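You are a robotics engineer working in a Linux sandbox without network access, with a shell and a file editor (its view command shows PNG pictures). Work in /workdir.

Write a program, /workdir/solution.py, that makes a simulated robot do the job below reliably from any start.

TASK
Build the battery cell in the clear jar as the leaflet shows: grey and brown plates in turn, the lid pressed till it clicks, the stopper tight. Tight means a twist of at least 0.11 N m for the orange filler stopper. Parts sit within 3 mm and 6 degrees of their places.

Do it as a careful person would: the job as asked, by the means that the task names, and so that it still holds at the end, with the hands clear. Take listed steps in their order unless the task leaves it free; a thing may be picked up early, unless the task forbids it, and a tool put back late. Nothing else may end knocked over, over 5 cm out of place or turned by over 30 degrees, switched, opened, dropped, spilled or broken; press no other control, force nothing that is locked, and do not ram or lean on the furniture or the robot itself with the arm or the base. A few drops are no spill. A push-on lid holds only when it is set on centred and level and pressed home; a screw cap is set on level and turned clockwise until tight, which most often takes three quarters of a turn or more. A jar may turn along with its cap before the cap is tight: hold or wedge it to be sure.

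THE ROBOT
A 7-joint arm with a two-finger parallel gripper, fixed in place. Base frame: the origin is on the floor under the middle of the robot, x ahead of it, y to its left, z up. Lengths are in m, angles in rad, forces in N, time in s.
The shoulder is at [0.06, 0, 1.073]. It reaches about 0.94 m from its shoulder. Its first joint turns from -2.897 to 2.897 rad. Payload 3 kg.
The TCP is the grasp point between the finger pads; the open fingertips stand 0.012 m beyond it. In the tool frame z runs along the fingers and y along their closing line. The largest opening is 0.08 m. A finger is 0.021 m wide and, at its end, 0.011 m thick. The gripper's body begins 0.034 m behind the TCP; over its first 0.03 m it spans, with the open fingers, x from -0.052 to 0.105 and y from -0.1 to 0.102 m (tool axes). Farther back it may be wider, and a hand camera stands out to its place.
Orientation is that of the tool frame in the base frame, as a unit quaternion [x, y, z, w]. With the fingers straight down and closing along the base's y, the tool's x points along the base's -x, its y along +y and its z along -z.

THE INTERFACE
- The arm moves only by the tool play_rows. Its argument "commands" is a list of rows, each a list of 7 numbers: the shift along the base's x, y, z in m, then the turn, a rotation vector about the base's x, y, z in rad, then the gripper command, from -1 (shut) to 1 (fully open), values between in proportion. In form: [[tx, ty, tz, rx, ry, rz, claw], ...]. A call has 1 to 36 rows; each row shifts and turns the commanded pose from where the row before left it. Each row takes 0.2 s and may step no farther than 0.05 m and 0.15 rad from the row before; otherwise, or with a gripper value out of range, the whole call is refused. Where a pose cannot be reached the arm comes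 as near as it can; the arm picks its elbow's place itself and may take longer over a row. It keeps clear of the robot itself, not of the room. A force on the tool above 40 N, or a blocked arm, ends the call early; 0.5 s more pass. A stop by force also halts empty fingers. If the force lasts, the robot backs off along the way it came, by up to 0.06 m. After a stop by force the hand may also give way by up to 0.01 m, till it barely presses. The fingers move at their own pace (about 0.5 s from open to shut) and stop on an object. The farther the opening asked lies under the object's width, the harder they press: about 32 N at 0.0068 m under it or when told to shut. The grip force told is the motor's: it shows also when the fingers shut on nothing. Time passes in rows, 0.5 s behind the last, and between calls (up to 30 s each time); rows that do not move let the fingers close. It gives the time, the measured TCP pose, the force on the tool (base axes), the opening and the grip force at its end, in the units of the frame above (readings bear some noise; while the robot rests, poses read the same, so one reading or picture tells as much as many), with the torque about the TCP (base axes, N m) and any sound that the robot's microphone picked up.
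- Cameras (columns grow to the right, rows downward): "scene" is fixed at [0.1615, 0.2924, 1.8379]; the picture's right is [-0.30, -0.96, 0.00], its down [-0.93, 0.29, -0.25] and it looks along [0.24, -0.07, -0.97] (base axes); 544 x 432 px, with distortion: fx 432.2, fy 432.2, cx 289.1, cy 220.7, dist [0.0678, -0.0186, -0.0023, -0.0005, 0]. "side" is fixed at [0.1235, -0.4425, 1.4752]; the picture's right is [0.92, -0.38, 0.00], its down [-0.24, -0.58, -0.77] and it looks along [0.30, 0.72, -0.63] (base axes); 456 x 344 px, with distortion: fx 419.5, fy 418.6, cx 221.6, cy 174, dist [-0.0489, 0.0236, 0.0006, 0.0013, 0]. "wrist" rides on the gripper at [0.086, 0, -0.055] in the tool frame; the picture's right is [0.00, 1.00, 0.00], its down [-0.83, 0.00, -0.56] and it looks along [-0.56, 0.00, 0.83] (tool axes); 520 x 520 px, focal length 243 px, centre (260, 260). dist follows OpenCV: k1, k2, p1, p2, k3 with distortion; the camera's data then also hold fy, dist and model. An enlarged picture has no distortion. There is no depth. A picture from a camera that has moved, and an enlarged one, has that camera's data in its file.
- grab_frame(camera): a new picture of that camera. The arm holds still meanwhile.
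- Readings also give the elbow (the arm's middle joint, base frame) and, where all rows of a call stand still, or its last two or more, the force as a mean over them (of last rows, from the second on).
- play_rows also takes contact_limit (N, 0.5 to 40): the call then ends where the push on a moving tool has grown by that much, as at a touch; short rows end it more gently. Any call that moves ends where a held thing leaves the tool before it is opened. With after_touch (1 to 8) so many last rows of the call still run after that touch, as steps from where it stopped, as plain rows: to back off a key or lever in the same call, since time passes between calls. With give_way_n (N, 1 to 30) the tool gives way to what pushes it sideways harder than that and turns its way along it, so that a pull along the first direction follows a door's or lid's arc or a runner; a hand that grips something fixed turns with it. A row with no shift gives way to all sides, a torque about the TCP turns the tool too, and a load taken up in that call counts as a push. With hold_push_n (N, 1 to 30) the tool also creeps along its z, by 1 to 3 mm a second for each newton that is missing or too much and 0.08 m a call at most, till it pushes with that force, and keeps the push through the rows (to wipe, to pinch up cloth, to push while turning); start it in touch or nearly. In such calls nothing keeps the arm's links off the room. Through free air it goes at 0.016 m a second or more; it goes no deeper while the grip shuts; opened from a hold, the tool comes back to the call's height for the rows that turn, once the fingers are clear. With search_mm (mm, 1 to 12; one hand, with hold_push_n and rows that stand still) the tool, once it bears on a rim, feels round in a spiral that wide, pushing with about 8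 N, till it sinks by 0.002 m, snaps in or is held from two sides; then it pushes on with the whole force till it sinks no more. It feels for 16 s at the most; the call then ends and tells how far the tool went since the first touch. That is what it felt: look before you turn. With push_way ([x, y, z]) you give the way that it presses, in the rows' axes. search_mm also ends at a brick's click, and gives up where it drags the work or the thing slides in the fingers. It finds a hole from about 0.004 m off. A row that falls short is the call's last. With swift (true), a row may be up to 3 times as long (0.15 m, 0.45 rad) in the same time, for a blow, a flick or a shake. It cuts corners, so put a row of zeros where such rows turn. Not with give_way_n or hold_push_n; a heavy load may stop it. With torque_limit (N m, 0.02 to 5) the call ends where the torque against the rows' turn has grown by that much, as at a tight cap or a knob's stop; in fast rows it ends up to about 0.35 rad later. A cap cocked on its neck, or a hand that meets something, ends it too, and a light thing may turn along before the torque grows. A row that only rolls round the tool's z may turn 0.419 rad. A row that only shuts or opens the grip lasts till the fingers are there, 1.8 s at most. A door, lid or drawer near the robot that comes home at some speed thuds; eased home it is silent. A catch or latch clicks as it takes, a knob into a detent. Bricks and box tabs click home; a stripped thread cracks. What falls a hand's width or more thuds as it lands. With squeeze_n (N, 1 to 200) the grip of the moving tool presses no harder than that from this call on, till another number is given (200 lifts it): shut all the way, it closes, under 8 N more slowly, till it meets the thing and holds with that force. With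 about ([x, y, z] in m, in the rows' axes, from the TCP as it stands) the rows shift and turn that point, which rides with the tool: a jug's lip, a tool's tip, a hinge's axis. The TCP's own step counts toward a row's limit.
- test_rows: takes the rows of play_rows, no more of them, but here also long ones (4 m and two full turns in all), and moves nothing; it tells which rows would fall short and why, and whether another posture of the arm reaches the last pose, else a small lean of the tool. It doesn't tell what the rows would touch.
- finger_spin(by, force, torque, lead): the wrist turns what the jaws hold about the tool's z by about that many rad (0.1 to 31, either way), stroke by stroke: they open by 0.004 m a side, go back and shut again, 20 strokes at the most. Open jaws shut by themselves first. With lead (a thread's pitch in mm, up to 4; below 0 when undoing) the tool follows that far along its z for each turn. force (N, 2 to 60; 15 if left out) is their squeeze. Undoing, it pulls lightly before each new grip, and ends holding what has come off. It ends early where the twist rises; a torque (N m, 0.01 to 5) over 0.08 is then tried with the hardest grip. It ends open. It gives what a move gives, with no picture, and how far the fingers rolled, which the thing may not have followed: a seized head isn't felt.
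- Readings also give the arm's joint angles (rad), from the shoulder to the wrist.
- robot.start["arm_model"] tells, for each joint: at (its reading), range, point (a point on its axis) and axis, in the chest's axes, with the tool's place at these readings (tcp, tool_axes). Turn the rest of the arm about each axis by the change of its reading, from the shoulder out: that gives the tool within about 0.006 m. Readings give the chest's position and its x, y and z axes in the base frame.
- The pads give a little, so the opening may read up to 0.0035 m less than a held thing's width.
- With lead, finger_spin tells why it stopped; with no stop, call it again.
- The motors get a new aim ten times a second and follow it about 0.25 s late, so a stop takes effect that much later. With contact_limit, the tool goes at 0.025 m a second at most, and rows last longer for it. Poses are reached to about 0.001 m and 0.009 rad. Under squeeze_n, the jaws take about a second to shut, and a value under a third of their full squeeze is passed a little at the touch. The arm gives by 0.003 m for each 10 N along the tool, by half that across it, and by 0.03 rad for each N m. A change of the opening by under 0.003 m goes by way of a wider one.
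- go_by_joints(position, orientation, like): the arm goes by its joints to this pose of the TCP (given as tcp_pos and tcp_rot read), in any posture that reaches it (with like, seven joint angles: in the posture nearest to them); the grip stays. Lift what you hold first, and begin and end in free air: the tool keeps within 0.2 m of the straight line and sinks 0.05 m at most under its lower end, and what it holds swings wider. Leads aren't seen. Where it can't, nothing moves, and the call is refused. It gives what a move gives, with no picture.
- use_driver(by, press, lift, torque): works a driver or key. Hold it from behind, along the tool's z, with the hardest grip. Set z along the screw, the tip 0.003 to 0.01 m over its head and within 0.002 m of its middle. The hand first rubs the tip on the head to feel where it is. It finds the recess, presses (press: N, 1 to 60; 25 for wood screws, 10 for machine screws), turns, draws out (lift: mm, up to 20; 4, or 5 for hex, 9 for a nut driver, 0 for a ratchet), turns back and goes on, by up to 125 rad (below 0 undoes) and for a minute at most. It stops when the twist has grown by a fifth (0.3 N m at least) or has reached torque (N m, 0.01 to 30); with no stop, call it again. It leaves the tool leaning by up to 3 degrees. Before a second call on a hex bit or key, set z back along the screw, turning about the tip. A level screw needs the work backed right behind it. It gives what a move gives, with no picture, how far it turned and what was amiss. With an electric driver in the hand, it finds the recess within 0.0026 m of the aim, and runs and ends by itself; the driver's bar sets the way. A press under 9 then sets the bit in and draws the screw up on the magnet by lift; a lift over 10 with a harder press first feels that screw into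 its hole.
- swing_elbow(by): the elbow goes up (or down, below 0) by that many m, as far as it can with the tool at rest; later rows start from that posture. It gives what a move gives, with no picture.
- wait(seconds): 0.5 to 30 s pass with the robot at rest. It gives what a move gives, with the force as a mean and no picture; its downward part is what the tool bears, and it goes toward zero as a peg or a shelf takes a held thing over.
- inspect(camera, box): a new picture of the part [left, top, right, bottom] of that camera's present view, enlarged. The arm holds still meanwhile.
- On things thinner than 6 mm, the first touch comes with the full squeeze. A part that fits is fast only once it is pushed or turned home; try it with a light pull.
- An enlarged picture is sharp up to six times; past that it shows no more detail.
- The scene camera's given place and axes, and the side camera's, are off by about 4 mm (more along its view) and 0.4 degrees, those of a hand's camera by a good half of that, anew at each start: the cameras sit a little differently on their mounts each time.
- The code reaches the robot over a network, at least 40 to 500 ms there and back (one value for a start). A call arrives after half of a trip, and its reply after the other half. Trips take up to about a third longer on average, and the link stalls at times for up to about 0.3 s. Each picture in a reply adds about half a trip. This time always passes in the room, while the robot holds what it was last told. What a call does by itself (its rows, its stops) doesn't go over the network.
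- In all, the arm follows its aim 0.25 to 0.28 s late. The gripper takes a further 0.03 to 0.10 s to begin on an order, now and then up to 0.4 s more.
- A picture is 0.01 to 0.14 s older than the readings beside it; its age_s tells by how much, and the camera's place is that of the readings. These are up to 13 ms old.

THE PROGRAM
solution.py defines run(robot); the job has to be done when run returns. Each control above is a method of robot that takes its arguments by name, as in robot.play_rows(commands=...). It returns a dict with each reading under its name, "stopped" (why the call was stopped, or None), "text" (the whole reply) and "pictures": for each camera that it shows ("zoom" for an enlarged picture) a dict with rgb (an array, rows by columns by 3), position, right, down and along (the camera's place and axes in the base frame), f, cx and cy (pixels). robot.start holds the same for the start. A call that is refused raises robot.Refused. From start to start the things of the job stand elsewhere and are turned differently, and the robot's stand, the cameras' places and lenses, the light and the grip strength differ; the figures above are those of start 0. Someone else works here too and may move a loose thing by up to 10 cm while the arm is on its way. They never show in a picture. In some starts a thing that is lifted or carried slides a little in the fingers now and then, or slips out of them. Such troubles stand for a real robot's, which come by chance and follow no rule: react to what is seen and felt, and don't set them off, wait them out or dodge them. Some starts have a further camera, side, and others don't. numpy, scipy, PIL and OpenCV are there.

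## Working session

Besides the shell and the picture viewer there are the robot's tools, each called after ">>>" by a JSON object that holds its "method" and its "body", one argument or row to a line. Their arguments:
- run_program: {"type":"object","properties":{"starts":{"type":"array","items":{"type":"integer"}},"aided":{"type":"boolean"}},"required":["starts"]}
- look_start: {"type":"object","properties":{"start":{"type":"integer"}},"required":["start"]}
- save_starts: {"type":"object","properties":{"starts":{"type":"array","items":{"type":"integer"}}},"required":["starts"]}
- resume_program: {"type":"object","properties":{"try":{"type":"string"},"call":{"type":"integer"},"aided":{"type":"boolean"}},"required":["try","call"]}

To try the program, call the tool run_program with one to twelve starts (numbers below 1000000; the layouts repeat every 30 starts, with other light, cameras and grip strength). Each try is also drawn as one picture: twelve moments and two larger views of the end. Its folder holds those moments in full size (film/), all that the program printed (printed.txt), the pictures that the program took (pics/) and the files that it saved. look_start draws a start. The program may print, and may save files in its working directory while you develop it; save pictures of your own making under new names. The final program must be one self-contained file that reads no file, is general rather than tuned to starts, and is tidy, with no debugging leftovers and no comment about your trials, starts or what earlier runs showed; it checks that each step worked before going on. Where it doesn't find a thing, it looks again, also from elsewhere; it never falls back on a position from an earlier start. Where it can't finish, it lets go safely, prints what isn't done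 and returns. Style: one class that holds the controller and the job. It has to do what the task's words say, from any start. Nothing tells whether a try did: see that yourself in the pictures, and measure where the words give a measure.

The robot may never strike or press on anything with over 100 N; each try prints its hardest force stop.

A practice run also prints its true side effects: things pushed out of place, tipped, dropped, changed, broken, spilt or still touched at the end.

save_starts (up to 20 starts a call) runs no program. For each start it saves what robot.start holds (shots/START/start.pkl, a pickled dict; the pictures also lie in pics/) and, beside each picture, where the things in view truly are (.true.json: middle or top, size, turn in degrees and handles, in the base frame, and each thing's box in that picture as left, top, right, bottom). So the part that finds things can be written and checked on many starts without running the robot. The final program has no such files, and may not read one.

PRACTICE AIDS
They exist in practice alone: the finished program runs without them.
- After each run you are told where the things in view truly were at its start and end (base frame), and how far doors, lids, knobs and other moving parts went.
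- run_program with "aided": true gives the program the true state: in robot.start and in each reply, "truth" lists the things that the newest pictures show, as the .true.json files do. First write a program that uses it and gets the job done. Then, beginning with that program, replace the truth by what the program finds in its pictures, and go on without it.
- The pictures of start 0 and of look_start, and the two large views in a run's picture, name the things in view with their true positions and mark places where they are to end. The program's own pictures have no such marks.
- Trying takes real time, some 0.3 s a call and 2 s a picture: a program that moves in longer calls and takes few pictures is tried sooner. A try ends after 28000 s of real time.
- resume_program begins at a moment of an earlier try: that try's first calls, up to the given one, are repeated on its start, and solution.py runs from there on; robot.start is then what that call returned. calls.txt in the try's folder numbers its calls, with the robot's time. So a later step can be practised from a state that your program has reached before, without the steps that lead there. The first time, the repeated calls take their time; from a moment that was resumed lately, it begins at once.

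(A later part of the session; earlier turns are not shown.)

```bash
cd /workdir; wc -l src/*.py; cat src/f_job.py
```

```text
  175 src/a_geo.py
  150 src/b_models.py
  219 src/c_init.py
  231 src/d_see.py
  268 src/e_find.py
  418 src/f_job.py
 1461 total

    # ------------------------------------------------------------------ planning grasps

    def strain(self, tools, opening, thing):
        """How awkward it is to come to these tool poses and to leave them; infinite where it can't be done."""
        others = self.obstacles([thing])
        cost = np.full(len(tools), np.inf)
        which = np.flatnonzero(self.hand_gaps(tools, opening, self.table_box()) > 0.3 * MM)
        room = np.full(len(tools), 0.05)
        for back in (0, 0.02, 0.045, HOVER):
            room[which] = np.minimum(room[which], self.hand_gaps(tools[which] @ pose(-Z * back), opening, others))
            which = which[room[which] > 1.5 * MM]
        if len(which):
            stations = np.concatenate([tools[which], tools[which] @ pose(-Z * HOVER), shifted(tools[which], Z * HOVER)])
            joints, reachable = self.inverse(stations)
            reachable &= self.arm_gaps(joints, tuple(np.concatenate(pair) for pair in zip(others, self.table_box()))) > 0.005
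            joints = joints.reshape(3, -1, 7)
            reachable = reachable.reshape(3, -1).all(0) & (np.ptp(joints, axis=0).max(1) < 1)
            tilt = np.arccos(np.clip(-tools[which, 2, 2], -1, 1))
            cost[which] = np.where(reachable, (tilt / (25 * DEG)) ** 2 + (tilt / (50 * DEG)) ** 4 + ((joints[0, :, 6] + 0.4) / 2.5) ** 2
                                   + 3 * np.maximum(1 - room[which] / 0.015, 0) ** 2, np.inf)
        return cost

    def grip_costs(self, thing, grips, places, taking):
        """The strain of taking the thing, or of letting go of it, by each grip in each of these poses."""
        costs = np.zeros((len(grips), len(places)))
        openings = np.array([g.opening if taking else g.release for g in grips])
        for opening in np.unique(openings):
            which = np.flatnonzero(openings == opening)
            tools = np.array([at @ (grips[k].take if taking else grips[k].tool) for k in which for at in places])
            costs[which] = self.strain(tools, opening, thing).reshape(len(which), -1)
        return costs

    def best_pair(self, thing, grips, costs, berths):
        """Of grips with their costs so far, and berths for the thing, the cheapest pair: (cost, grip, berth)."""
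        best = (np.inf, None, None)
        order = np.argsort(costs)[:np.isfinite(costs).sum() if berths else 0]
        extra = np.array([berth.cost for berth in berths])
        for some in np.array_split(order, len(order) * len(berths) // 200 + 1):
            if len(some) and costs[some[0]] + extra.min() + 0.2 < best[0]:
                total = self.grip_costs(thing, [grips[k] for k in some], [self.where(berth) for berth in berths], False)
                total += costs[some, None] + extra
                row, column = np.unravel_index(total.argmin(), total.shape)
                best = min(best, (total[row, column], grips[some[row]], berths[column]), key=lambda entry: entry[0])
        return best

    def takes(self, thing):
        """The grips for a thing as it lies, and what each of them costs. After mishaps, chance varies the choice."""
        grips, costs = [], []
        for more in (GRIPS[thing.kind], SPARE_GRIPS[thing.kind]):
            if more and min(costs, default=np.inf) > AWKWARD:
                grips += more
                costs += list(self.grip_costs(thing, more, [thing.pose], True)[:, 0] + [g.cost for g in more])
        return grips, costs + self.random.uniform(0, 1.5 * min(thing.losses, 4), len(costs))

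    def hemmed_in(self, stopper):
        """Whether the stopper is easier to take now than when the finished cell stands beside it."""
        if stopper.pose is None or np.linalg.norm(self.middle(stopper) - self.middle(self.things["jar"])) > 0.2:
            return False
        parts = [thing for thing in self.things.values() if thing.kind in GRIPS and thing is not stopper]
        poses, seats = [part.pose for part in parts], dict(STEPS)
        for part in parts:
            part.pose = self.where(seats[part.kind][0])
        later = self.takes(stopper)[1].min()
        for part, at in zip(parts, poses):
            part.pose = at
        self.log("hemmed", later, later > AWKWARD and self.takes(stopper)[1].min())
        return later > AWKWARD and self.takes(stopper)[1].min() < later - 1

    def free_slots(self, thing):
        """The berths that a plate's rack has free."""
        if "plate" not in thing.kind:
            return []
        rack = self.things[thing.kind.replace("plate", "rack")]
        taken = np.array([self.middle(other) for other in self.placed() if "plate" in other.kind and other is not thing] + [-Z])
        return [berth for slot in self.slots(rack) for berth in berths(rack.name, slot[:3, 3] / MM, 0, 20, 2)
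                if np.linalg.norm(taken - (rack.pose @ slot)[:3, 3] - 0.045 * Z, axis=1).min() > 0.03]

    def free_spots(self, thing):
        """A few points on the table with much room round them."""
        points = np.array([[*(self.shoulder[:2] + radius * np.array([np.cos(bearing), np.sin(bearing)])), self.table]
                           for radius in np.arange(0.36, 0.72, 0.03) for bearing in self.work + np.arange(-1, 1, 0.06)])
        rims = points[:, None] + np.vstack([ROUND, np.negative(ROUND)]) * (thing.shape.radius + 0.03)
        bare = np.zeros(rims.shape[:2], bool)
        for view in self.table_views:
            column, row = np.moveaxis(self.project(view, rims)[0].clip(-1, len(view.rgb)).astype(int) + 1, -1, 0)
            bare |= np.pad(self.chances(view.rgb)[..., TABLE], 1)[row, column] > 0.8
        frames, halves = self.obstacles([thing])
        local = np.einsum("bij,nbi->nbj", frames[:, :3, :3], points[:, None] - frames[:, :3, 3])
        room = np.linalg.norm(np.maximum(np.abs(local) - halves, 0), axis=-1).min(1) - thing.shape.radius
        merit = np.minimum(room, 0.1) - 0.1 * np.linalg.norm(points - self.things["base"].pose[:3, 3], axis=1)
        spots = []
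        for k in np.argsort(-merit):
            if bare[k].all() and room[k] > 0.02 and all(np.linalg.norm(points[k] - spot) > 0.14 for spot in spots):
                spots.append(points[k])
        return spots[:3]

    def stands(self, thing, seats):
        """Berths in which a part can be set down to be taken anew, each with the cost of going on from there."""
        stands = self.free_slots(thing)
        for spot, rest, yaw in product(self.free_spots(thing), RESTS[thing.kind][:2], np.arange(0, 360, 30) * DEG):
            at = pose(turn=Z * yaw) @ pose(turn=rest)
            at[:3, 3] = spot - [*(at[:2, :3] @ thing.shape.middle), place(at, thing.shape.corners)[:, 2].min() - 1.5 * MM]
            stands.append(SimpleNamespace(host="base", at=np.linalg.inv(self.things["base"].pose) @ at, depth=0))
        seat_costs = self.grip_costs(thing, GRIPS[thing.kind], [self.where(seat) for seat in seats[::len(seats) // 8 + 1]], False).min(1)
        order = np.argsort(seat_costs + [g.cost for g in GRIPS[thing.kind]])[:80]
        grips = [GRIPS[thing.kind][k] for k in order]
        if stands:
            costs = self.grip_costs(thing, grips, [self.where(stand) for stand in stands], True)
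            for stand, cost in zip(stands, (costs.T + seat_costs[order] + [g.cost for g in grips]).min(1)):
                stand.cost = DETOUR + min(cost, self.random.uniform(40, 50))
        return stands

    def plan(self, thing, grips, costs, seats, aside):
        """The best grip and the berth to go to with it: a seat, unless a detour is easier or the thing is to go `aside`."""
        best = self.best_pair(thing, grips, costs, [] if aside else seats)
        if best[0] > costs.min() + DETOUR + 3:
            best = min(best, self.best_pair(thing, grips, costs, self.stands(thing, seats)), key=lambda entry: entry[0])
        self.log("plan", thing.name, round(best[0], 2), best[1] and (round(best[1].width, 4), best[1].tool[:3, 2], best[2].host))
        return best[1:]

    def choose(self, parts, seats, aside):
        """The part to take next and its grip: one that lies about goes first, unless it has proved hard to take."""
        def turn(thing):
            if thing.rack:
                return 3 + np.linalg.norm(self.middle(thing) - self.shoulder)
            return thing.losses if np.linalg.norm((self.middle(thing) - self.middle(self.things["jar"]))[:2]) > 0.07 else 0

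        for thing in sorted(parts, key=turn):
            chosen, _ = self.plan(thing, *self.takes(thing), seats, aside)
            if chosen:
                return thing, chosen
        raise RuntimeError(f"there is no way to take a {parts[0].kind}")

    # ------------------------------------------------------------------ handling parts

    def hold(self, thing, at, hang=False):
        """Notes that the fingers are shut on a thing, which sits so in the tool's frame."""
        self.opening, thing.rack, thing.done = 0.0, None, False
        self.held = SimpleNamespace(thing=thing, at=at, width=self.width, misses=0, squeezes=list(LOOSE_SQUEEZES) * hang)

    def pick(self, thing, chosen):
        """Takes hold of a thing, looking at it twice on the way, and lifts it clear."""
        self.opening = chosen.opening
        self.travel(thing.pose @ chosen.take @ pose(-Z * HOVER))
        view = self.confirm(thing, spread(4, 0.5, 1, 4), 8 * MM)
        if view:
            self.move(thing.pose @ chosen.take @ pose(-Z * 0.028), 0.005, contact_limit=8)
        if not view or not self.confirm(thing, spread(1, 0.5, 1, 1), 3 * MM, [view]):
            self.lose(thing, "is not where it was")
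        target = thing.pose @ chosen.take
        self.follow([target @ pose(-Z * back) for back in np.linspace(0.026, 0, 8)], contact_limit=5)
        if 1.3 * MM < self.off(target) < 3.5 * MM:
            self.follow([target], contact_limit=5)
        if self.off(target) < 3.5 * MM:
            if chosen.feel.any():
                self.follow(self.line(self.tool, shifted(target, thing.pose[:3, :3] @ chosen.feel), 0.5 * MM), contact_limit=3)
            self.set_opening(0)
        self.log("grip", thing.name, self.width, difference(target, self.tool) / spread(1, 1, 1, 1))
        if not max(chosen.width - 4 * MM, MM) < self.width < chosen.width + 2.5 * MM:
            self.back_off(chosen.opening)
            self.lose(thing, "is not between the fingers")
        self.hold(thing, pose(turn=Z * chosen.twist) @ np.linalg.inv(self.tool) @ thing.pose, chosen.hang)
        self.held.at[1, 3] -= place(self.held.at, chosen.centre[None])[0, 1]
        heights = np.array([shifted(self.tool, Z * rise) for rise in np.arange(0.035, 0.16, 0.01)])
        clear = gaps_between(boxes_of(thing.shape, heights @ self.held.at), self.obstacles([thing])) > 0.02
        self.move(heights[clear.argmax()], 0.012)

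    def swung_poses(self, thing, view):
        """The likeliest few poses, by colour, into which the held thing may have slid or swung."""
        maps = [self.evidence(view, [other for other in self.placed() if other is not thing])]
        seats = self.held.at[None]
        for scale in (1, 0.3, 0.1):
            steps = self.random.normal(size=(3000, 6)) * [5 * MM, 0, 7 * MM, 0, 0.9, 0] * scale
            tries = nudged(np.eye(4), steps, 0.008 * Z) @ self.random.choice(seats, len(steps))
            scores = self.colour_score(thing.shape, self.tool @ tries, maps, by_pixels=True)[0]
            seats = tries[fittest(place(tries, thing.shape.middle[None])[:, 0], scores, 4 * MM, 30 if scale > 0.1 else 4)]
        return self.tool @ seats

    def measure_held(self, host=None, wide=False):
        """Finds how the held thing sits between the fingers, and follows the thing that it is to go into."""
        thing = self.held.thing
        view = self.look(thing, 0.1 if wide else 0.02)
        closing = self.tool[:3, 1]
        sideways = unit(np.cross(closing, -Z))
        axes = np.column_stack([sideways, closing, np.cross(sideways, closing)])
        before, found = self.tool @ self.held.at, []
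        starts = [(before, 0, 2.5 * MM, 0.05), (before, 1, 12 * MM, 0)]
        starts += [(start, 1, 5 * MM, 0) for start in self.swung_poses(thing, view)] if wide else []
        for thing.pose, slide, reach, favour in starts:
            doubt = spread(0.3, 0.4, 0.5, 0.5) + slide * np.array([1.5 * MM, 0.3 * MM, 6 * MM, 0.5 * DEG, 3 * DEG, DEG])
            found.append((self.fit(thing, [view], doubt, reach, axes) + favour, thing.pose))
        support, thing.pose = max(found, key=lambda entry: entry[0])
        share = self.judge(thing, [view])
        self.log("held", thing.name, [round(f[0], 2) for f in found], round(share, 2), (difference(before, thing.pose).reshape(2, 3) @ axes).ravel() / spread(1, 1, 1, 1))
        if support < 0.3 or (not wide and (support < 0.45 or share < 0.6)):
            thing.pose = before
            if not wide:
                return self.measure_held(host, True)
        self.held.at = np.linalg.inv(self.tool) @ thing.pose
        if host in self.things and host != "base":
            self.refit(self.things[host], view)

    def let_hang(self):
        """Lifts the held part off a free spot with the hand upright and the grip eased, so that it swings upright too."""
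        thing = self.held.thing
        tools = np.array([pose(spot, Z * yaw) @ DOWN for spot in self.free_spots(thing) for yaw in np.arange(0, 360, 30) * DEG])
        if len(tools) == 0:
            raise RuntimeError("there is no free spot on the table")
        tools[:, 2, 3] += max(place(self.held.at, thing.shape.corners)[:, 2].max(), 0.012) + 0.006
        self.travel(tools[self.strain(tools, self.held.width, thing).argmin()])
        self.squeeze(self.held.squeezes.pop(0))
        self.move(shifted(self.tool, Z * (self.table + 0.115 - self.tool[2, 3])), 0.005)
        self.squeeze(200)
        swing = np.arctan2(self.held.at[0, 2], -self.held.at[2, 2])
        thing.pose = self.tool @ nudged(np.eye(4), np.r_[0, 0, 0, Y * swing], 0.008 * Z) @ self.held.at
        self.held.at = np.linalg.inv(self.tool) @ thing.pose
        self.measure_held(wide=True)
        self.measure_held()

    def lower(self, berth):
        """Lowers the held thing into a berth by feel, trying a little to each side. True once it is there."""
        thing, depth = self.held.thing, berth.depth
        enough = 1.5 * MM if berth.host == "jar" else 3.5 * MM

        def tool_at(height, aside=np.zeros(3)):
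            return shifted(self.where(berth) @ pose(aside), Z * height) @ np.linalg.inv(self.held.at)

        def left():
            return (thing.pose - self.where(berth))[2, 3]

        self.travel(tool_at(depth + 0.025))
        for aside in np.array([(0, 0, 0), (0, 0, 0), (0, 1, 0), (0, -1, 0), (1, 0, 0), (-1, 0, 0)]) * MM:
            self.measure_held(berth.host)
            self.move(tool_at(depth + 0.005, aside), 0.008)
            if thing.kind == "stopper":
                self.squeeze(4)  # so that it can settle on its thread without prying at the lid
            for limit in (3, 5) if thing.kind == "stopper" else (6, 12, 16):
                heights = [left()]
                while heights[-1] > -3 * MM:
                    heights.append(heights[-1] - (5 * MM if 9 * MM < heights[-1] < depth - 8 * MM else 1.5 * MM))
                self.follow([tool_at(height, aside) for height in heights[1:]], contact_limit=limit)
                self.log("lower", thing.name, limit, round(left() / MM, 1), self.force, self.sounds)
                if left() > enough:
                    self.measure_held()
                if left() < enough:
                    return True
                if left() > depth - 4 * MM:
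                    break
            if thing.kind == "stopper" and self.follow(self.line(self.tool, shifted(self.tool, Z * 5 * MM), 0.5 * MM), contact_limit=4):
                return True  # its thread has caught
            self.move(shifted(self.tool, Z * (depth + 0.02 - left())), 0.008)
        return False

    def snapped(self):
        """Whether the lid was heard to snap on, and not to pop off since."""
        return self.sounds.rfind("snap") > self.sounds.rfind("pop")

    def press_home(self):
        """Presses the held lid down until it snaps."""
        for limit in (15, 25, 33):
            if not self.snapped():
                self.follow(self.line(self.tool, shifted(self.tool, -Z * 0.012), MM), contact_limit=limit)
                self.log("press", limit, self.tool[2, 3], self.force, self.sounds)

    def back_off(self, opening):
        """Opens the fingers and draws them back."""
        self.held = None
        self.set_opening(opening)
        self.move(self.tool @ pose(-Z * 0.045), 0.015)

    def set_down(self, berth):
        """Puts the held thing into a berth, lets go of it and looks where it is."""
        thing = self.held.thing
        if not self.lower(berth):
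            self.held.misses += 1
            raise RuntimeError(f"the {thing.name} does not go into its place")
        if thing.kind == "lid" and berth.host == "jar":
            self.press_home()
        self.back_off(self.held.width + RELEASE)
        if not self.confirm(thing, spread(1.5, 1.5, 1.5, 1.5), 4 * MM):
            self.lose(thing, "did not stay where it was put")

    def seated(self, thing, seats):
        """Whether the thing's pose is that of a seat."""
        errors = [difference(self.where(seat) @ pose(thing.shape.middle), thing.pose @ pose(thing.shape.middle)) for seat in seats]
        error = min(errors, key=lambda e: abs(e[5]))
        if np.linalg.norm(error[:3]) < 0.02:
            self.log("seated", thing.name, error / spread(1, 1, 1, 1))
        if thing.kind == "lid":
            return self.snapped()
        if thing.kind == "stopper":
            return np.linalg.norm(error[:2]) < 4 * MM and error[2] < 4 * MM and np.linalg.norm(error[3:5]) < 10 * DEG
        return np.linalg.norm(error[:3]) < 2.8 * MM and np.linalg.norm(error[3:5]) < 4 * DEG and abs(error[5]) < 5.5 * DEG

    # ------------------------------------------------------------------ the job

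    def put(self, seats, aside):
        """Brings the held part to a seat, or else to where it can be taken anew."""
        self.measure_held()
        while self.held.squeezes and self.held.at[2, 2] > -np.cos(33 * DEG):
            self.let_hang()
        holding = SimpleNamespace(tool=np.linalg.inv(self.held.at), width=self.held.width, release=self.held.width + RELEASE)
        _, berth = self.plan(self.held.thing, [holding], np.zeros(1), seats, aside)
        if berth is None:
            raise RuntimeError(f"there is nowhere to put the {self.held.thing.name}")
        self.set_down(berth)

    def advance(self, kind, seats, aside):
        """Does the next thing that brings a part of this kind nearer to its seat, or `aside`. True once one is there."""
        parts = [thing for thing in self.things.values() if thing.kind == kind and not thing.done]
        if not self.held:
            for thing in parts:
                if thing.pose is None:
                    self.search(thing, seats)
                if not aside and self.seated(thing, seats):
                    thing.done = True
                    return True
            if kind == "stopper" and not self.study(parts[0]):
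                return False
            if aside and not self.hemmed_in(parts[0]):
                return True
            self.pick(*self.choose(parts, seats, aside))
        self.put(seats, aside or self.held.misses == 2)
        return False

    def persist(self, step, *arguments):
        """Repeats a step until it reports success."""
        trouble = "it did not succeed"
        for _ in range(ATTEMPTS):
            try:
                if step(*arguments):
                    return
            except (RuntimeError, self.robot.Refused) as error:
                trouble = str(error)
                if self.collisions >= COLLISIONS:
                    break
                print(f"Trying again, as {trouble}.")
        raise RuntimeError(trouble)

    def grip_on_neck(self):
        """Brings the open fingers round the stopper, in line with the filler neck, so high that they will
        pass over the posts, and with room for the wrist to turn."""
        stopper, lid = self.things["stopper"], self.things["lid"]
        grips = [g for way in ROUND for g in grip((0, 0, 28.5), way, 0, 28.6)]
        axis = lid.pose @ pose(Z * (stopper.pose - lid.pose)[2, 3])
        tools = axis @ np.array([g.tool for g in grips])
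        best = np.argmin(self.grip_costs(stopper, grips, [axis], True)[:, 0] + 5 * (self.inverse(tools)[0][:, 6] - SPIN_START) ** 2)
        self.opening = grips[best].opening
        self.travel(tools[best] @ pose(-Z * 0.03), 0.6 * MM)
        self.move(tools[best], 0.005, 0.6 * MM, contact_limit=6)

    def spin(self, by, **options):
        """Turns the stopper, lets go of it and measures it anew. Returns whether the twist rose."""
        stopper = self.things["stopper"]
        reply = self.note(self.robot.finger_spin(by=by, lead=PITCH * np.sign(by), **options))
        self.log("spin", reply["stopped"], reply["fingers rolled"], self.joints)
        self.back_off(28.6 * MM + APPROACH)
        if not self.confirm(stopper, spread(1, 4, 1, 1), 7 * MM) or not self.seated(stopper, STEPS[-1][1]):
            stopper.done = False
            self.lose(stopper, "is not on the filler neck")
        return "twist" in str(reply["stopped"])

    def tighten(self):
        """Screws the stopper in, after pressing the lid home again if it has come loose. A stopper that binds
        too early is turned back. True once it has gone down its thread and the twist has risen."""
        stopper, lid = self.things["stopper"], self.things["lid"]
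        if not stopper.done:
            self.persist(self.advance, *STEPS[-1], False)
        self.grip_on_neck()
        if not self.snapped():
            self.set_opening(0)
            self.press_home()
            self.back_off(28.6 * MM + APPROACH)
            self.confirm(stopper, spread(1, 3, 1, 1), 5 * MM)
            return False
        risen = self.spin(20, torque=TWIST)
        height = (stopper.pose - lid.pose)[2, 3]
        self.log("height", height)
        if risen and height > SCREWED_DOWN and self.snapped():
            self.grip_on_neck()
            self.spin(-2 * np.pi)
            return False
        return risen and self.snapped()

    def withdraw(self):
        """Sets down what the hand still holds, and takes the hand away from the work."""
        if self.held:
            self.put(dict(STEPS)[self.held.thing.kind], True)
        else:
            self.set_opening(max(self.width, self.opening))
            self.travel(pose(self.shoulder + [0.42 * np.cos(self.work), 0.42 * np.sin(self.work), 0.07], Z * self.work) @ DOWN, 0.01)
            return True

    def log(self, *words):
        pass

    def run(self):
        to_do = [f"the {kind}" for kind, _ in STEPS] + ["tightening the stopper"]
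        try:
            self.persist(self.survey)
            for kind, seats in STEPS:
                if not self.snapped() and self.hemmed_in(self.things["stopper"]):
                    self.persist(self.advance, *STEPS[-1], True)
                self.persist(self.advance, kind, seats, False)
                to_do.pop(0)
            self.persist(self.tighten)
            print("The cell is built.")
        except RuntimeError as trouble:
            print(f"Giving up, as {trouble}. Not done: {', '.join(to_do)}.")
        try:
            self.persist(self.withdraw)
        except RuntimeError as trouble:
            print(f"The hand could not be cleared, as {trouble}.")


def run(robot):
    CellBuilder(robot).run()
```

```bash
cd /workdir; cat src/b_models.py; cat solution.py; cat devrun.py
```

```text
def plate_shape(colour):
    solids = [(colour, block((-40, 40), (-2, 2), (0, 68))), (colour, block((18, 32), (-2, 2), (68, 95)))]
    if colour == BROWN:
        solids += [(CREAM, block((-40, 40), (side * 2, side * 2.03), (0, 52))) for side in (-1, 1)]
    return make_shape(*solids)


def rack_shape(slots):
    return make_shape((WOOD, block((-55, 55), (-20 * slots - 5, 20 * slots + 5), (0, 26))))


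def strap_shape(length, colour):
    return make_shape((LEAD, block((-11, 11), (-length / 2, length / 2), (0, 12))),
                      (LEAD, drum((6.3, 6.3, 5), (12, 34.5, 36))), (colour, drum(4.8, (36, 36.1))))


def jar_shape():
    ribs = [(ANY, np.vstack([block(xs, (y - 1.4, y + 1.4), (8, 70)), block(xs, (y - 0.35, y + 0.35), [77])]))
            for xs in ((-41, -35), (35, 41)) for y in range(-36, 37, 8)]
    labels = [(colour, block(xs, (-42.35, -42.3), (45.8, 65.8))) for colour, xs in ((BLUE, (-35, -15)), (RED, (15, 35)))]
    return make_shape((GLASS, block((-45, 45), (-42, 42), (0, 80))), *ribs, *labels)


def lid_shape():
    prints = [solid for colour, side in ((BLUE, -1), (RED, 1)) for solid in (
        (colour, drum(11.5, (41, 41.1), 25 * side)), (ANY, drum(7.6, (41.1, 41.2), 25 * side)),
        (colour, block((21 * side, 39 * side), (-37, -19), (41, 41.1))))]
    return make_shape((BLACK, block((-48, 48), (-45, 45), (0, 41))), (BLACK, drum(11.8, (41, 55))), *prints)


SHAPES = {
    "base": make_shape((WOOD, block((-75, 75), (-70, 70), (0, 11))), (WOOD, block((-62, 62), (-58, 58), (11, 33))),
                       (GLASS, block((-46, 46), (-43, 43), (12, 92)))),
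    "jar": jar_shape(),
    "grey rack": rack_shape(5),
    "brown rack": rack_shape(4),
    "grey plate": plate_shape(LEAD),
    "brown plate": plate_shape(BROWN),
    "long strap": strap_shape(73, BLUE),
    "short strap": strap_shape(57, RED),
    "lid": lid_shape(),
    "stopper": make_shape((ORANGE, drum(6.8, (0, 9.3))), (ORANGE, drum((14.3, 14.3, 7), (9.3, 26, 28.3)))),
    "leaflet": make_shape((CREAM, block((-215, 215), (0, 3), (0, 305)))),
    "rest": make_shape((WOOD, block((-30, 30), (-30, 30), (0, 15))), (ANY, drum(7.3, (15, 15.1)))),
}
FINGER = make_shape((ANY, block((-9, 9), (0, 12), (-6, 12))), (ANY, block((-10.5, 10.5), (4, 19), (-13, -6))),
                    (ANY, block((-11, 11), (8, 26), (-34, -13))))
HAND = make_shape((ANY, block((-22, 22), (-103, 103), (-55, -33))), (ANY, block((-33, 33), (-105, 105), (-105, -55))),
                  (ANY, block((-55, -22), (-25, 25), (-92, -39))), (ANY, block((22, 72), (-12, 12), (-100, -64))),
                  (ANY, block((72, 113), (-18, 18), (-90, -46))), (ANY, block((-50, 50), (-90, 90), (-160, -105))))

# Tint (red over green, blue over green, brightness; as logarithms, against the table's) of each colour.
PALETTE = [(np.float32(mean), 1 / np.float32(scatter)) for mean, scatter in (
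    ((0.02, -0.012, -0.25), (0.03, 0.022, 0.4)),  # table
    ((0.365, -0.475, -0.45), (0.035, 0.055, 0.35)),  # wood
    ((0.135, -0.1, -0.65), (0.03, 0.025, 0.45)),  # lead
    ((0.12, -0.08, -1.25), (0.028, 0.024, 0.38)),  # black
    ((0.48, -0.33, -1.25), (0.05, 0.04, 0.35)),  # brown
    ((0.185, -0.21, -0.15), (0.035, 0.028, 0.33)),  # cream
    ((1.2, -0.21, -0.55), (0.22, 0.06, 0.3)),  # red
    ((-0.27, 0.38, -0.52), (0.1, 0.1, 0.3)),  # blue
    ((0.76, -0.88, -0.42), (0.06, 0.12, 0.3)))]  # orange
CRUISE = 0.09  # longer ways keep above all that stands this high, known or not
HOVER = 0.075  # the hand first stops this far before a grasp
APPROACH, RELEASE = 14 * MM, 7 * MM  # the fingers open by this much more than a part is wide
TABLE_HEIGHT = 0.74  # a first guess; the close look at the jar measures it
ARM_RADII = np.array([0.065, 0.075, 0.09, 0.075, 0.07, 0.085])
MOUNT_SPREAD = np.array([2.5 * MM, 2.5 * MM, 3.5 * MM, 0.3 * DEG, 0.3 * DEG, 0.3 * DEG])

# How a thing can rest on the table, as turns from upright.
RESTS = {kind: [(0, 0, 0)] for kind in SHAPES}
RESTS["leaflet"] = [X * -30.4 * DEG]
RESTS["stopper"] += [X * 90 * DEG, X * 180 * DEG]
RESTS["long strap"] = RESTS["short strap"] = [(0, 0, 0), Y * 90 * DEG]
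RESTS["grey plate"] = RESTS["brown plate"] = [X * 90 * DEG, X * -90 * DEG]


def grip(centre, closing, lean, width, approach=-Z, floor=None, back=0.0, twist=0, room=APPROACH, feel=0.0, hang=False, cost=0.0):
    """The two ways, in a part's frame, to shut along `closing` on `centre` (mm), leaning about that line.
    `take` is the tool's pose as it shuts, `tool` its pose as it carries the part.

    With a `floor` the fingertips stay just above it; with `feel` they then feel their way on by so many mm.
    With a `twist` the hand comes turned by so many degrees, and the part turns into line as the fingers shut.
    With `hang` the part is to swing upright between the fingers afterwards."""
    def tool(at, side, ahead):
        matrix = pose(at * MM)
        matrix[:3, :3] = np.column_stack([np.cross(side, ahead), side, ahead])
        return matrix

    centre, ahead = np.array(centre, float), Rotation.from_rotvec(closing * lean * DEG).apply(approach)
    at = centre - back * ahead
    if floor is not None:
        at -= approach * (at @ approach + floor + 1.5 + 12 * np.cos(lean * DEG) + 9 * abs(np.sin(lean * DEG)))
    return [SimpleNamespace(take=tool(at, side, ahead) @ pose(turn=Z * twist * DEG), twist=twist * DEG, feel=approach * feel * MM,
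                            tool=tool(centre + 8 * Z, side, -Z) if hang else tool(at, side, ahead), centre=centre * MM,
                            width=width * MM, opening=min(width * MM + room, 0.08), release=min((width + 3) * MM + RELEASE, 0.08),
                            hang=hang, cost=cost + (lean / 60) ** 2)
            for side in (closing, -closing)]


ROUND = [np.array([np.cos(angle), np.sin(angle), 0]) for angle in np.arange(0, 180, 15) * DEG]
PLATE_GRIPS = [g for lean in range(-90, 91, 15) for g in grip((25, 0, 88), X, lean, 14)]
STRAP_GRIPS = [g for lean in range(-30, 31, 10) for g in grip((0, 0, 6), X, lean, 22, floor=0, cost=2)] + [
    g for way, lean in product(ROUND, range(-45, 46, 15)) for g in grip((0, 0, 25), way, lean, 12.6, floor=13)]
GRIPS = {
    "grey plate": PLATE_GRIPS, "brown plate": PLATE_GRIPS, "long strap": STRAP_GRIPS, "short strap": STRAP_GRIPS,
    "lid": [g for way, lean in product(ROUND, range(-50, 51, 10)) for g in grip((0, 0, 48), way, lean, 23.6, floor=40.5)],
    "stopper": [g for way, lean in product(ROUND, range(-130, 131, 10)) for g in grip((0, 0, 18), way, lean, 28.6, back=3.5)],
}

# Less certain grips, for parts that have fallen over or lie where the usual grips don't reach them.
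FALLEN_PLATE_GRIPS = [
    *(g for side, (lean, cost) in product((1, -1), ((0, 9), (25, 7), (40, 6), (-25, 9), (-40, 9)))
      for g in grip((25, 0, 79.5), X, side * lean, 14, -side * Y, floor=-1.5, feel=4, hang=True, cost=cost)),
    *(g for face, x, lean in product((Y, -Y), (0, -15), (0, -25, 25))
      for g in grip((x, 0, 34), Z, lean, 68, face, floor=-1.5, feel=4, cost=6)),
    *(g for (x, z), lean in product(((25, 88), (0, 62), (-31, 62), (31, 58)), range(-75, 76, 15))
      for g in grip((x, 0, z), Y, lean, 4, room=10 * MM, cost=4))]
FALLEN_STRAP_GRIPS = [g for way, side, lean in product(ROUND, (1, -1), range(-30, 46, 15))
                      for g in grip((0, 0, 27), way, lean, 12.6, np.cross(way, Z) * side, back=6, hang=True, cost=3)]
SPARE_GRIPS = {
    "grey plate": FALLEN_PLATE_GRIPS, "brown plate": FALLEN_PLATE_GRIPS,
    "long strap": FALLEN_STRAP_GRIPS, "short strap": FALLEN_STRAP_GRIPS, "lid": [],
    "stopper": [g for way, lean, (twist, room) in product(ROUND, range(-135, 136, 15), ((0, 8), (-20, 12), (20, 12)))
                for g in grip((0, 0, 18), way, lean, 28.6, back=7, twist=twist, room=room * MM, cost=3)] + [
        g for way, side, twist in product(ROUND, (1, -1), (-15, 0, 15))
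        for g in grip((0, 0, 14), Z, 0, 28.3, way * side, back=4, twist=twist, cost=3)],
}


def berths(host, at, turn, depth, symmetry=1):
    """Where a part goes: its place (mm) and turn (degrees) in the frame of the thing that takes it,
    and from how high above that place (mm) this thing already guides it."""
    return [SimpleNamespace(host=host, at=pose(np.array(at) * MM, Z * (turn + 360 * k / symmetry) * DEG), depth=depth * MM, cost=0)
            for k in range(symmetry)]


# The parts in the leaflet's order, each with its seats. The plates go from the back slot to the front one.
STEPS = [(("grey plate", "brown plate")[k % 2], berths("jar", (0, 32 - 8 * k, 8), (180, 0)[k % 2], 69)) for k in range(9)] + [
    ("long strap", berths("jar", (-25, 0, 97), 0, 7, 2)), ("short strap", berths("jar", (25, 0, 97), 0, 7, 2)),
    ("lid", berths("jar", (0, 0, 74), 0, 22)), ("stopper", berths("lid", (0, 0, 53.5), 0, 4, 24))]
ATTEMPTS, COLLISIONS = 16, 4  # the job is given up after so many tries at one step, or collisions in all
TWIST, PITCH = 0.16, 3  # the stopper is turned until this torque (N m); its thread's pitch (mm)
SPIN_START = -1.7  # the last joint's angle from which it has room for whole strokes
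SCREWED_DOWN = 50 * MM  # a tight stopper stands no higher over the lid's rim
LOOSE_SQUEEZES = (10, 7, 5, 4)  # N: enough to hold a part, too little to keep it from swinging
AWKWARD = 5  # a grip that strains more is avoided if there is another way
DETOUR = 6  # the cost of setting a part down to take it anew, as against the strain of a grip
import sys; sys.path.insert(0,'/workdir')
import devrun, numpy as np
def job(c,m):
    from cell import pose,shifted,Z,MM
    r=c.robot
    c.survey()
    for k in (0,1,7,8,9,10,11,12): c.persist(c.advance,*m.STEPS[k],False)
    st,lid=c.things['stopper'],c.things['lid']
    for k in range(4):
        for _ in range(6):
            c.grip_on_neck(); z=c.tool[2,3]
            risen=c.spin(20,torque=.16); c.log('X tighten',z,(st.pose-lid.pose)[2,3])
            if risen or not c.snapped(): break
        if not c.snapped() or k==3: break
        c.grip_on_neck(); c.spin(-10); c.log('X undone',(st.pose-lid.pose)[2,3])
    def f(): return np.array(c.note(r.wait(seconds=.6))['mean force'])[2]
    for trial in range(2):
        c.grip_on_neck(); c.set_opening(0); z=c.tool[2,3]; T=c.tool; out=[]
        for k in range(1,12):
            if not c.snapped(): break
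            c.follow([shifted(c.tool,Z*.8*MM)]); out.append((round((c.tool[2,3]-z)*1e3,1),round(f(),1)))
        c.log('X pull',out,c.snapped())
        for lift in (0,3,8):
            if lift: c.move(shifted(T,Z*lift*MM),.002)
            for limit in (15,25):
                if not c.snapped():
                    c.follow(c.line(c.tool,shifted(T,-Z*.012),MM),contact_limit=limit); c.log('X press',lift,limit,(c.tool[2,3]-z)*1e3,c.snapped())
        c.back_off(.043); c.confirm(st,m.spread(1,3,1,1),5*MM)
def run(robot): devrun.main(robot,job)
"""dev wrapper: logs to file, saves views, compares with truth when aided"""
import sys,pickle,contextlib,traceback,time,importlib.util
import numpy as np
np.set_printoptions(precision=1,suppress=True,linewidth=200,legacy='1.25')
def make(cell):
    class Dev(cell.CellBuilder):
        n=0
        def log(s,*w): print(f'[{s.n}|{getattr(s,"now",0):.0f}]',*[round(float(x),4) if isinstance(x,(float,np.floating)) else x for x in w],flush=True)
        def note(s,r):
            s.now=r['time']
            if r.get('stopped') and 'as much as was asked' not in r['stopped']: s.log('STOPPED',r['stopped'][:150])
            if r.get('heard'): s.log('HEARD',r['heard'])
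            return super().note(r)
        def view_of(s,pic):
            v=super().view_of(pic); s.n+=1
            d=dict(pic); d.update(tool=s.tool,width=s.width,state=dict(mount_error=s.mount_error,table=s.table,table_shade=s.table_shade,things={k:(t.kind,t.pose) for k,t in s.things.items()},held=s.held and s.held.thing.name))
            pickle.dump(d,open(f'v{s.n}.pkl','wb')); return v
    return Dev
def main(robot,job=None,patch=None):
    with open('log.txt','w') as f, contextlib.redirect_stdout(f):
        t=time.time()
        try:
            spec=importlib.util.spec_from_file_location('cell','/workdir/cell.py'); cell=importlib.util.module_from_spec(spec); spec.loader.exec_module(cell)
            D=make(cell)
            if patch: D=patch(D,cell)
            c=D(robot); job(c,cell) if job else c.run()
        except Exception: traceback.print_exc(file=f)
        print('real',round(time.time()-t),'cpu',round(time.process_time()))
```

```bash
cd /workdir; cat src/c_init.py
```

```text
class CellBuilder:
    """Controls the arm and does the job. A step that goes wrong raises RuntimeError."""

    def __init__(self, robot):
        self.robot = robot
        self.random = np.random.default_rng(0)
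        self.things = {}
        self.held = None
        self.sounds = ""
        self.collisions = 0
        self.table = TABLE_HEIGHT
        self.table_shade = None
        self.mount_error = np.eye(4)
        self.opening = 0.08
        self.note(robot.start)
        self.wrist = self.view_of(robot.start["pictures"]["wrist"])
        self.mount = np.linalg.inv(self.tool) @ self.wrist.given
        arm = robot.start["arm_model"]
        chest = pose(robot.start["chest position"])
        chest[:3, :3] = np.transpose(robot.start["chest axes"])
        self.joint_points = place(chest, np.array(arm["point"]))
        self.joint_axes = unit(np.array(arm["axis"]) @ chest[:3, :3].T)
        self.joint_zero = np.array(arm["at"])
        self.joint_range = np.transpose(arm["range"]) + [[0.08], [-0.08]]
        self.joint_range[0, 3] = 0.7
        self.tool_zero = self.tool
        self.shoulder = self.joint_points[0]
        self.work = self.bearing(self.tool[:3, 3])

    def placed(self):
        """The things whose places are known."""
        return [thing for thing in self.things.values() if thing.pose is not None]

    def add(self, name, kind, at=None):
        self.things[name] = SimpleNamespace(name=name, kind=kind, shape=SHAPES[kind], pose=at, last=None, losses=0, rack=None, done=False)
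        return self.things[name]

    def middle(self, thing):
        return place(thing.pose, thing.shape.middle[None])[0]

    def where(self, berth):
        return self.things[berth.host].pose @ berth.at

    def lose(self, thing, why):
        """Gives up a thing's pose, so that it will be searched for, and ends the step."""
        thing.last, thing.pose = self.middle(thing), None
        thing.losses += 1
        raise RuntimeError(f"the {thing.name} {why}")

    # ------------------------------------------------------------------ the arm

    def note(self, reply):
        """Takes over the readings of a reply."""
        self.tool = pose(reply["tcp_pos"], Rotation.from_quat(reply["tcp_rot"]).as_rotvec())
        self.width, self.joints = reply["width"], np.array(reply["joint angles"])
        self.force = np.array(reply.get("mean force") or reply["force"])
        self.sounds += str(reply.get("heard") or "")
        self.collisions += "passed its limit" in str(reply.get("stopped"))
        if self.held:
            self.held.thing.pose = self.tool @ self.held.at
            if self.width < self.held.width - min(5 * MM, self.held.width / 2) or "left the tool" in str(reply["stopped"]):
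                thing, self.held = self.held.thing, None
                self.lose(thing, "slipped out of the fingers")
        return reply

    def forward(self, joints):
        """Tool poses, and points and directions of the joint axes, for rows of joint angles."""
        motion = np.tile(np.eye(4), (len(joints), 1, 1))
        points, axes = [], []
        for point, axis, angle in zip(self.joint_points, self.joint_axes, (joints - self.joint_zero).T):
            points.append(motion[:, :3, :3] @ point + motion[:, :3, 3])
            axes.append(motion[:, :3, :3] @ axis)
            motion = motion @ nudged(np.eye(4), np.outer(angle, np.r_[0, 0, 0, axis]), point)
        return motion @ self.tool_zero, np.stack(points, 1), np.stack(axes, 1)

    def inverse(self, tools):
        """Joint angles with the elbow up for tool poses, and whether they reach them."""
        away = tools[:, :3, 3] - 0.2 * tools[:, :3, 2] - self.shoulder
        joints = np.tile([0, 0.3, 0, 2.0, 0, 0.9, 0], (len(tools), 1))
        joints[:, 0] = np.arctan2(away[:, 1], away[:, 0])
        twist = Rotation.from_matrix(np.swapaxes(self.forward(joints)[0][:, :3, :3], 1, 2) @ tools[:, :3, :3]).as_quat()
        lowest = self.joint_range[:, 6].mean() - np.pi
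        joints[:, 6] = (2 * np.arctan2(twist[:, 2], twist[:, 3]) - lowest) % (2 * np.pi) + lowest
        for pull in np.linspace(0.5, -0.2, 36).clip(0):
            joints = joints.clip(*self.joint_range)
            reached, points, axes = self.forward(joints)
            error = difference(reached, tools)
            slopes = np.concatenate([np.cross(axes, reached[:, None, :3, 3] - points), 0.3 * axes], 2)
            drift = -pull * joints * [0, 0, 0.5, 0, 0.15, 0, 0]
            wanted = error * [1, 1, 1, 0.3, 0.3, 0.3] - np.einsum("nj,njd->nd", drift, slopes)
            gram = np.swapaxes(slopes, 1, 2) @ slopes + (1e-4 + 2e-3 * pull) * np.eye(6)
            step = drift + (slopes @ np.linalg.solve(gram, wanted[..., None]))[..., 0]
            joints = joints + step / np.maximum(np.abs(step).max(1, keepdims=True) / 0.4, 1)
        return joints.clip(*self.joint_range), np.all(np.abs(error) < np.repeat([0.5 * MM, 0.2 * DEG], 3), axis=1)

    def hand_things(self, tool, width):
        fingers = [tool @ pose(turn=Z * turn) @ pose(Y * width / 2) for turn in (0, np.pi)]
        return [SimpleNamespace(shape=FINGER, pose=finger) for finger in fingers] + [SimpleNamespace(shape=HAND, pose=tool)]

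    def obstacles(self, but=()):
        """The boxes of all known things, without the table."""
        boxes = [boxes_of(thing.shape, thing.pose) for thing in self.placed() if all(thing is not other for other in but)]
        boxes.append((pose(-9 * Z)[None], np.zeros((1, 3))))
        return tuple(np.concatenate(column) for column in zip(*boxes))

    def table_box(self, raised=0.0):
        return pose(Z * (self.table + raised - 0.1))[None], np.array([[2, 2, 0.1]])

    def hand_gaps(self, tools, width, fixed):
        return np.min([gaps_between(boxes_of(part.shape, part.pose), fixed) for part in self.hand_things(tools, width)], axis=0)

    def arm_gaps(self, joints, fixed):
        """The gaps between the boxes and balls laid round the wrist and the forearm."""
        tools, points, _ = self.forward(joints)
        wrist, elbow = points[:, 5], points[:, 3]
        balls = np.stack([tools[:, :3, 3] - 0.21 * tools[:, :3, 2]] + [wrist + t * (elbow - wrist) for t in (0, 0.2, 0.45, 0.7, 1)], 1)
        local = np.einsum("bij,nabi->nabj", fixed[0][:, :3, :3], balls[:, :, None] - fixed[0][:, :3, 3])
        return (np.linalg.norm(np.maximum(np.abs(local) - fixed[1], 0), axis=-1).min(2) - ARM_RADII).min(1)

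    def gaps(self, tools, joints, raised=0.0):
        """How much room the arm, the hand and what it holds have at these poses, over a table `raised` so much."""
        carried = [self.held.thing] if self.held else []
        fixed = tuple(np.concatenate(pair) for pair in zip(self.obstacles(carried), self.table_box(raised)))
        room = np.minimum(self.hand_gaps(tools, max(self.width, self.opening), fixed), self.arm_gaps(joints, fixed))
        for thing in carried:
            room = np.minimum(room, gaps_between(boxes_of(thing.shape, tools @ self.held.at), fixed))
        return room

    def line(self, start, end, step, turn=0.12):
        """Poses along the straight way from `start` (left out) to `end`."""
        way = difference(start, end)
        count = int(max(np.linalg.norm(way[:3]) / step, np.linalg.norm(way[3:]) / turn)) + 1
        return list(nudged(start, np.outer(np.arange(1, count + 1) / count, way)))

    def follow(self, poses, **options):
        """Plays the poses as rows. Returns why the arm stopped early, or None."""
        claw = self.opening / 0.04 - 1
        while poses:
            part, poses = poses[:30], poses[30:]
            part = self.line(self.tool, part[0], 0.048, 0.145) + part[1:]
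            rows = [[*step, claw] for step in difference(np.array([self.tool] + part[:-1]), np.array(part)).tolist()]
            if not poses:
                rows.append([0, 0, 0, 0, 0, 0, claw])
            reply = self.note(self.robot.play_rows(commands=rows, **options))
            if reply["stopped"]:
                return reply["stopped"]
        return None

    def off(self, target):
        """How far the tool is from a pose, a turn counting as at 0.1 m."""
        return np.linalg.norm(difference(self.tool, target) * [1, 1, 1, 0.1, 0.1, 0.1])

    def move(self, target, step=0.03, within=3 * MM, **options):
        """A straight move through free air."""
        for _ in range(3):
            stopped = self.follow(self.line(self.tool, target, step), **options)
            if stopped:
                raise RuntimeError(f"the hand met something ({stopped})")
            if self.off(target) < within:
                return
        if self.off(target) > 4 * MM:
            raise RuntimeError("the arm falls short of its aim")

    def set_opening(self, opening):
        self.opening = float(np.clip(opening, 0, 0.08))
        self.note(self.robot.play_rows(commands=[[0, 0, 0, 0, 0, 0, self.opening / 0.04 - 1]], squeeze_n=200))

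    def squeeze(self, force, rows=5):
        """Holds on with no more than this force from now on."""
        self.note(self.robot.play_rows(commands=[[0, 0, 0, 0, 0, 0, -1]] * rows, squeeze_n=force))

    def route(self, target, margin):
        """The lowest way up, across and down to a pose that keeps `margin` from everything, or None."""
        ends = np.array([self.tool, target])
        end_joints, reachable = self.inverse(ends)
        if not reachable[1]:
            return None
        end_joints[0] = self.joints
        least = np.minimum(self.gaps(ends, end_joints) - 2 * MM, margin)
        inwards = unit((self.shoulder - ends[:, :3, 3]) * [1, 1, 0])
        for rise in (None, 0, 0.02, 0.04, 0.07, 0.1, 0.15, 0.2, 0.3):
            tops, top_joints = ends.copy(), end_joints.copy()
            for k in (0, 1) if rise is not None else ():
                lift = Z * (ends[:, 2, 3].max() + rise - ends[k, 2, 3])
                tries = np.array([shifted(ends[k], lift + inwards[k] * pull) for pull in (0, 0.02, 0.05, 0.1, 0.15)])
                joints, reachable = self.inverse(tries)
                if reachable.any() and lift[2] > MM:
                    tops[k], top_joints[k] = tries[reachable.argmax()], joints[reachable.argmax()]
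            sweep = np.linspace(*top_joints, 200)
            across = self.forward(sweep)[0]
            across[:, :3, 3] += np.linspace(*(tops - across[[0, -1]])[:, :3, 3], 200)
            steps = difference(across[:-1], across[1:])
            effort = np.cumsum(np.maximum(np.linalg.norm(steps[:, :3], axis=1) / 0.036, np.linalg.norm(steps[:, 3:], axis=1) / 0.11))
            up, down = self.line(ends[0], tops[0], 0.012), self.line(tops[1], target, 0.012)
            local = rise is None and np.linalg.norm(difference(*ends)[:3]) < 0.06
            if (self.gaps(across[::4], sweep[::4], 0 if local else CRUISE).min() >= (min(least) if local else margin)
                    and self.gaps(np.array(up), np.linspace(end_joints[0], top_joints[0], len(up))).min() >= least[0]
                    and self.gaps(np.array(down), np.linspace(top_joints[1], end_joints[1], len(down))).min() >= least[1]):
                rows = list(across[1:][np.flatnonzero(np.diff(effort.astype(int)))]) + [tops[1]]
                return self.line(ends[0], tops[0], 0.036) + rows + self.line(tops[1], target, 0.03)
        return None

    def travel(self, target, within=3 * MM):
        """Goes to a pose by a way that is clear."""
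        if abs(self.joints[2]) > 0.5 and abs(self.inverse(self.tool[None])[0][0, 2]) < 0.25:
            self.note(self.robot.swing_elbow(by=0.2))
        poses = self.route(target, 0.025) or self.route(target, 0.01)
        if poses is None:
            raise RuntimeError("there is no clear way")
        stopped = self.follow(poses)
        if stopped:
            raise RuntimeError(f"the hand met something ({stopped})")
        if self.off(target) > 0.01:
            self.note(self.robot.go_by_joints(position=target[:3, 3].tolist(), like=self.inverse(target[None])[0][0].tolist(),
                                              orientation=Rotation.from_matrix(target[:3, :3]).as_quat().tolist()))
        if self.off(target) > within:
            self.move(target, within=within)
```

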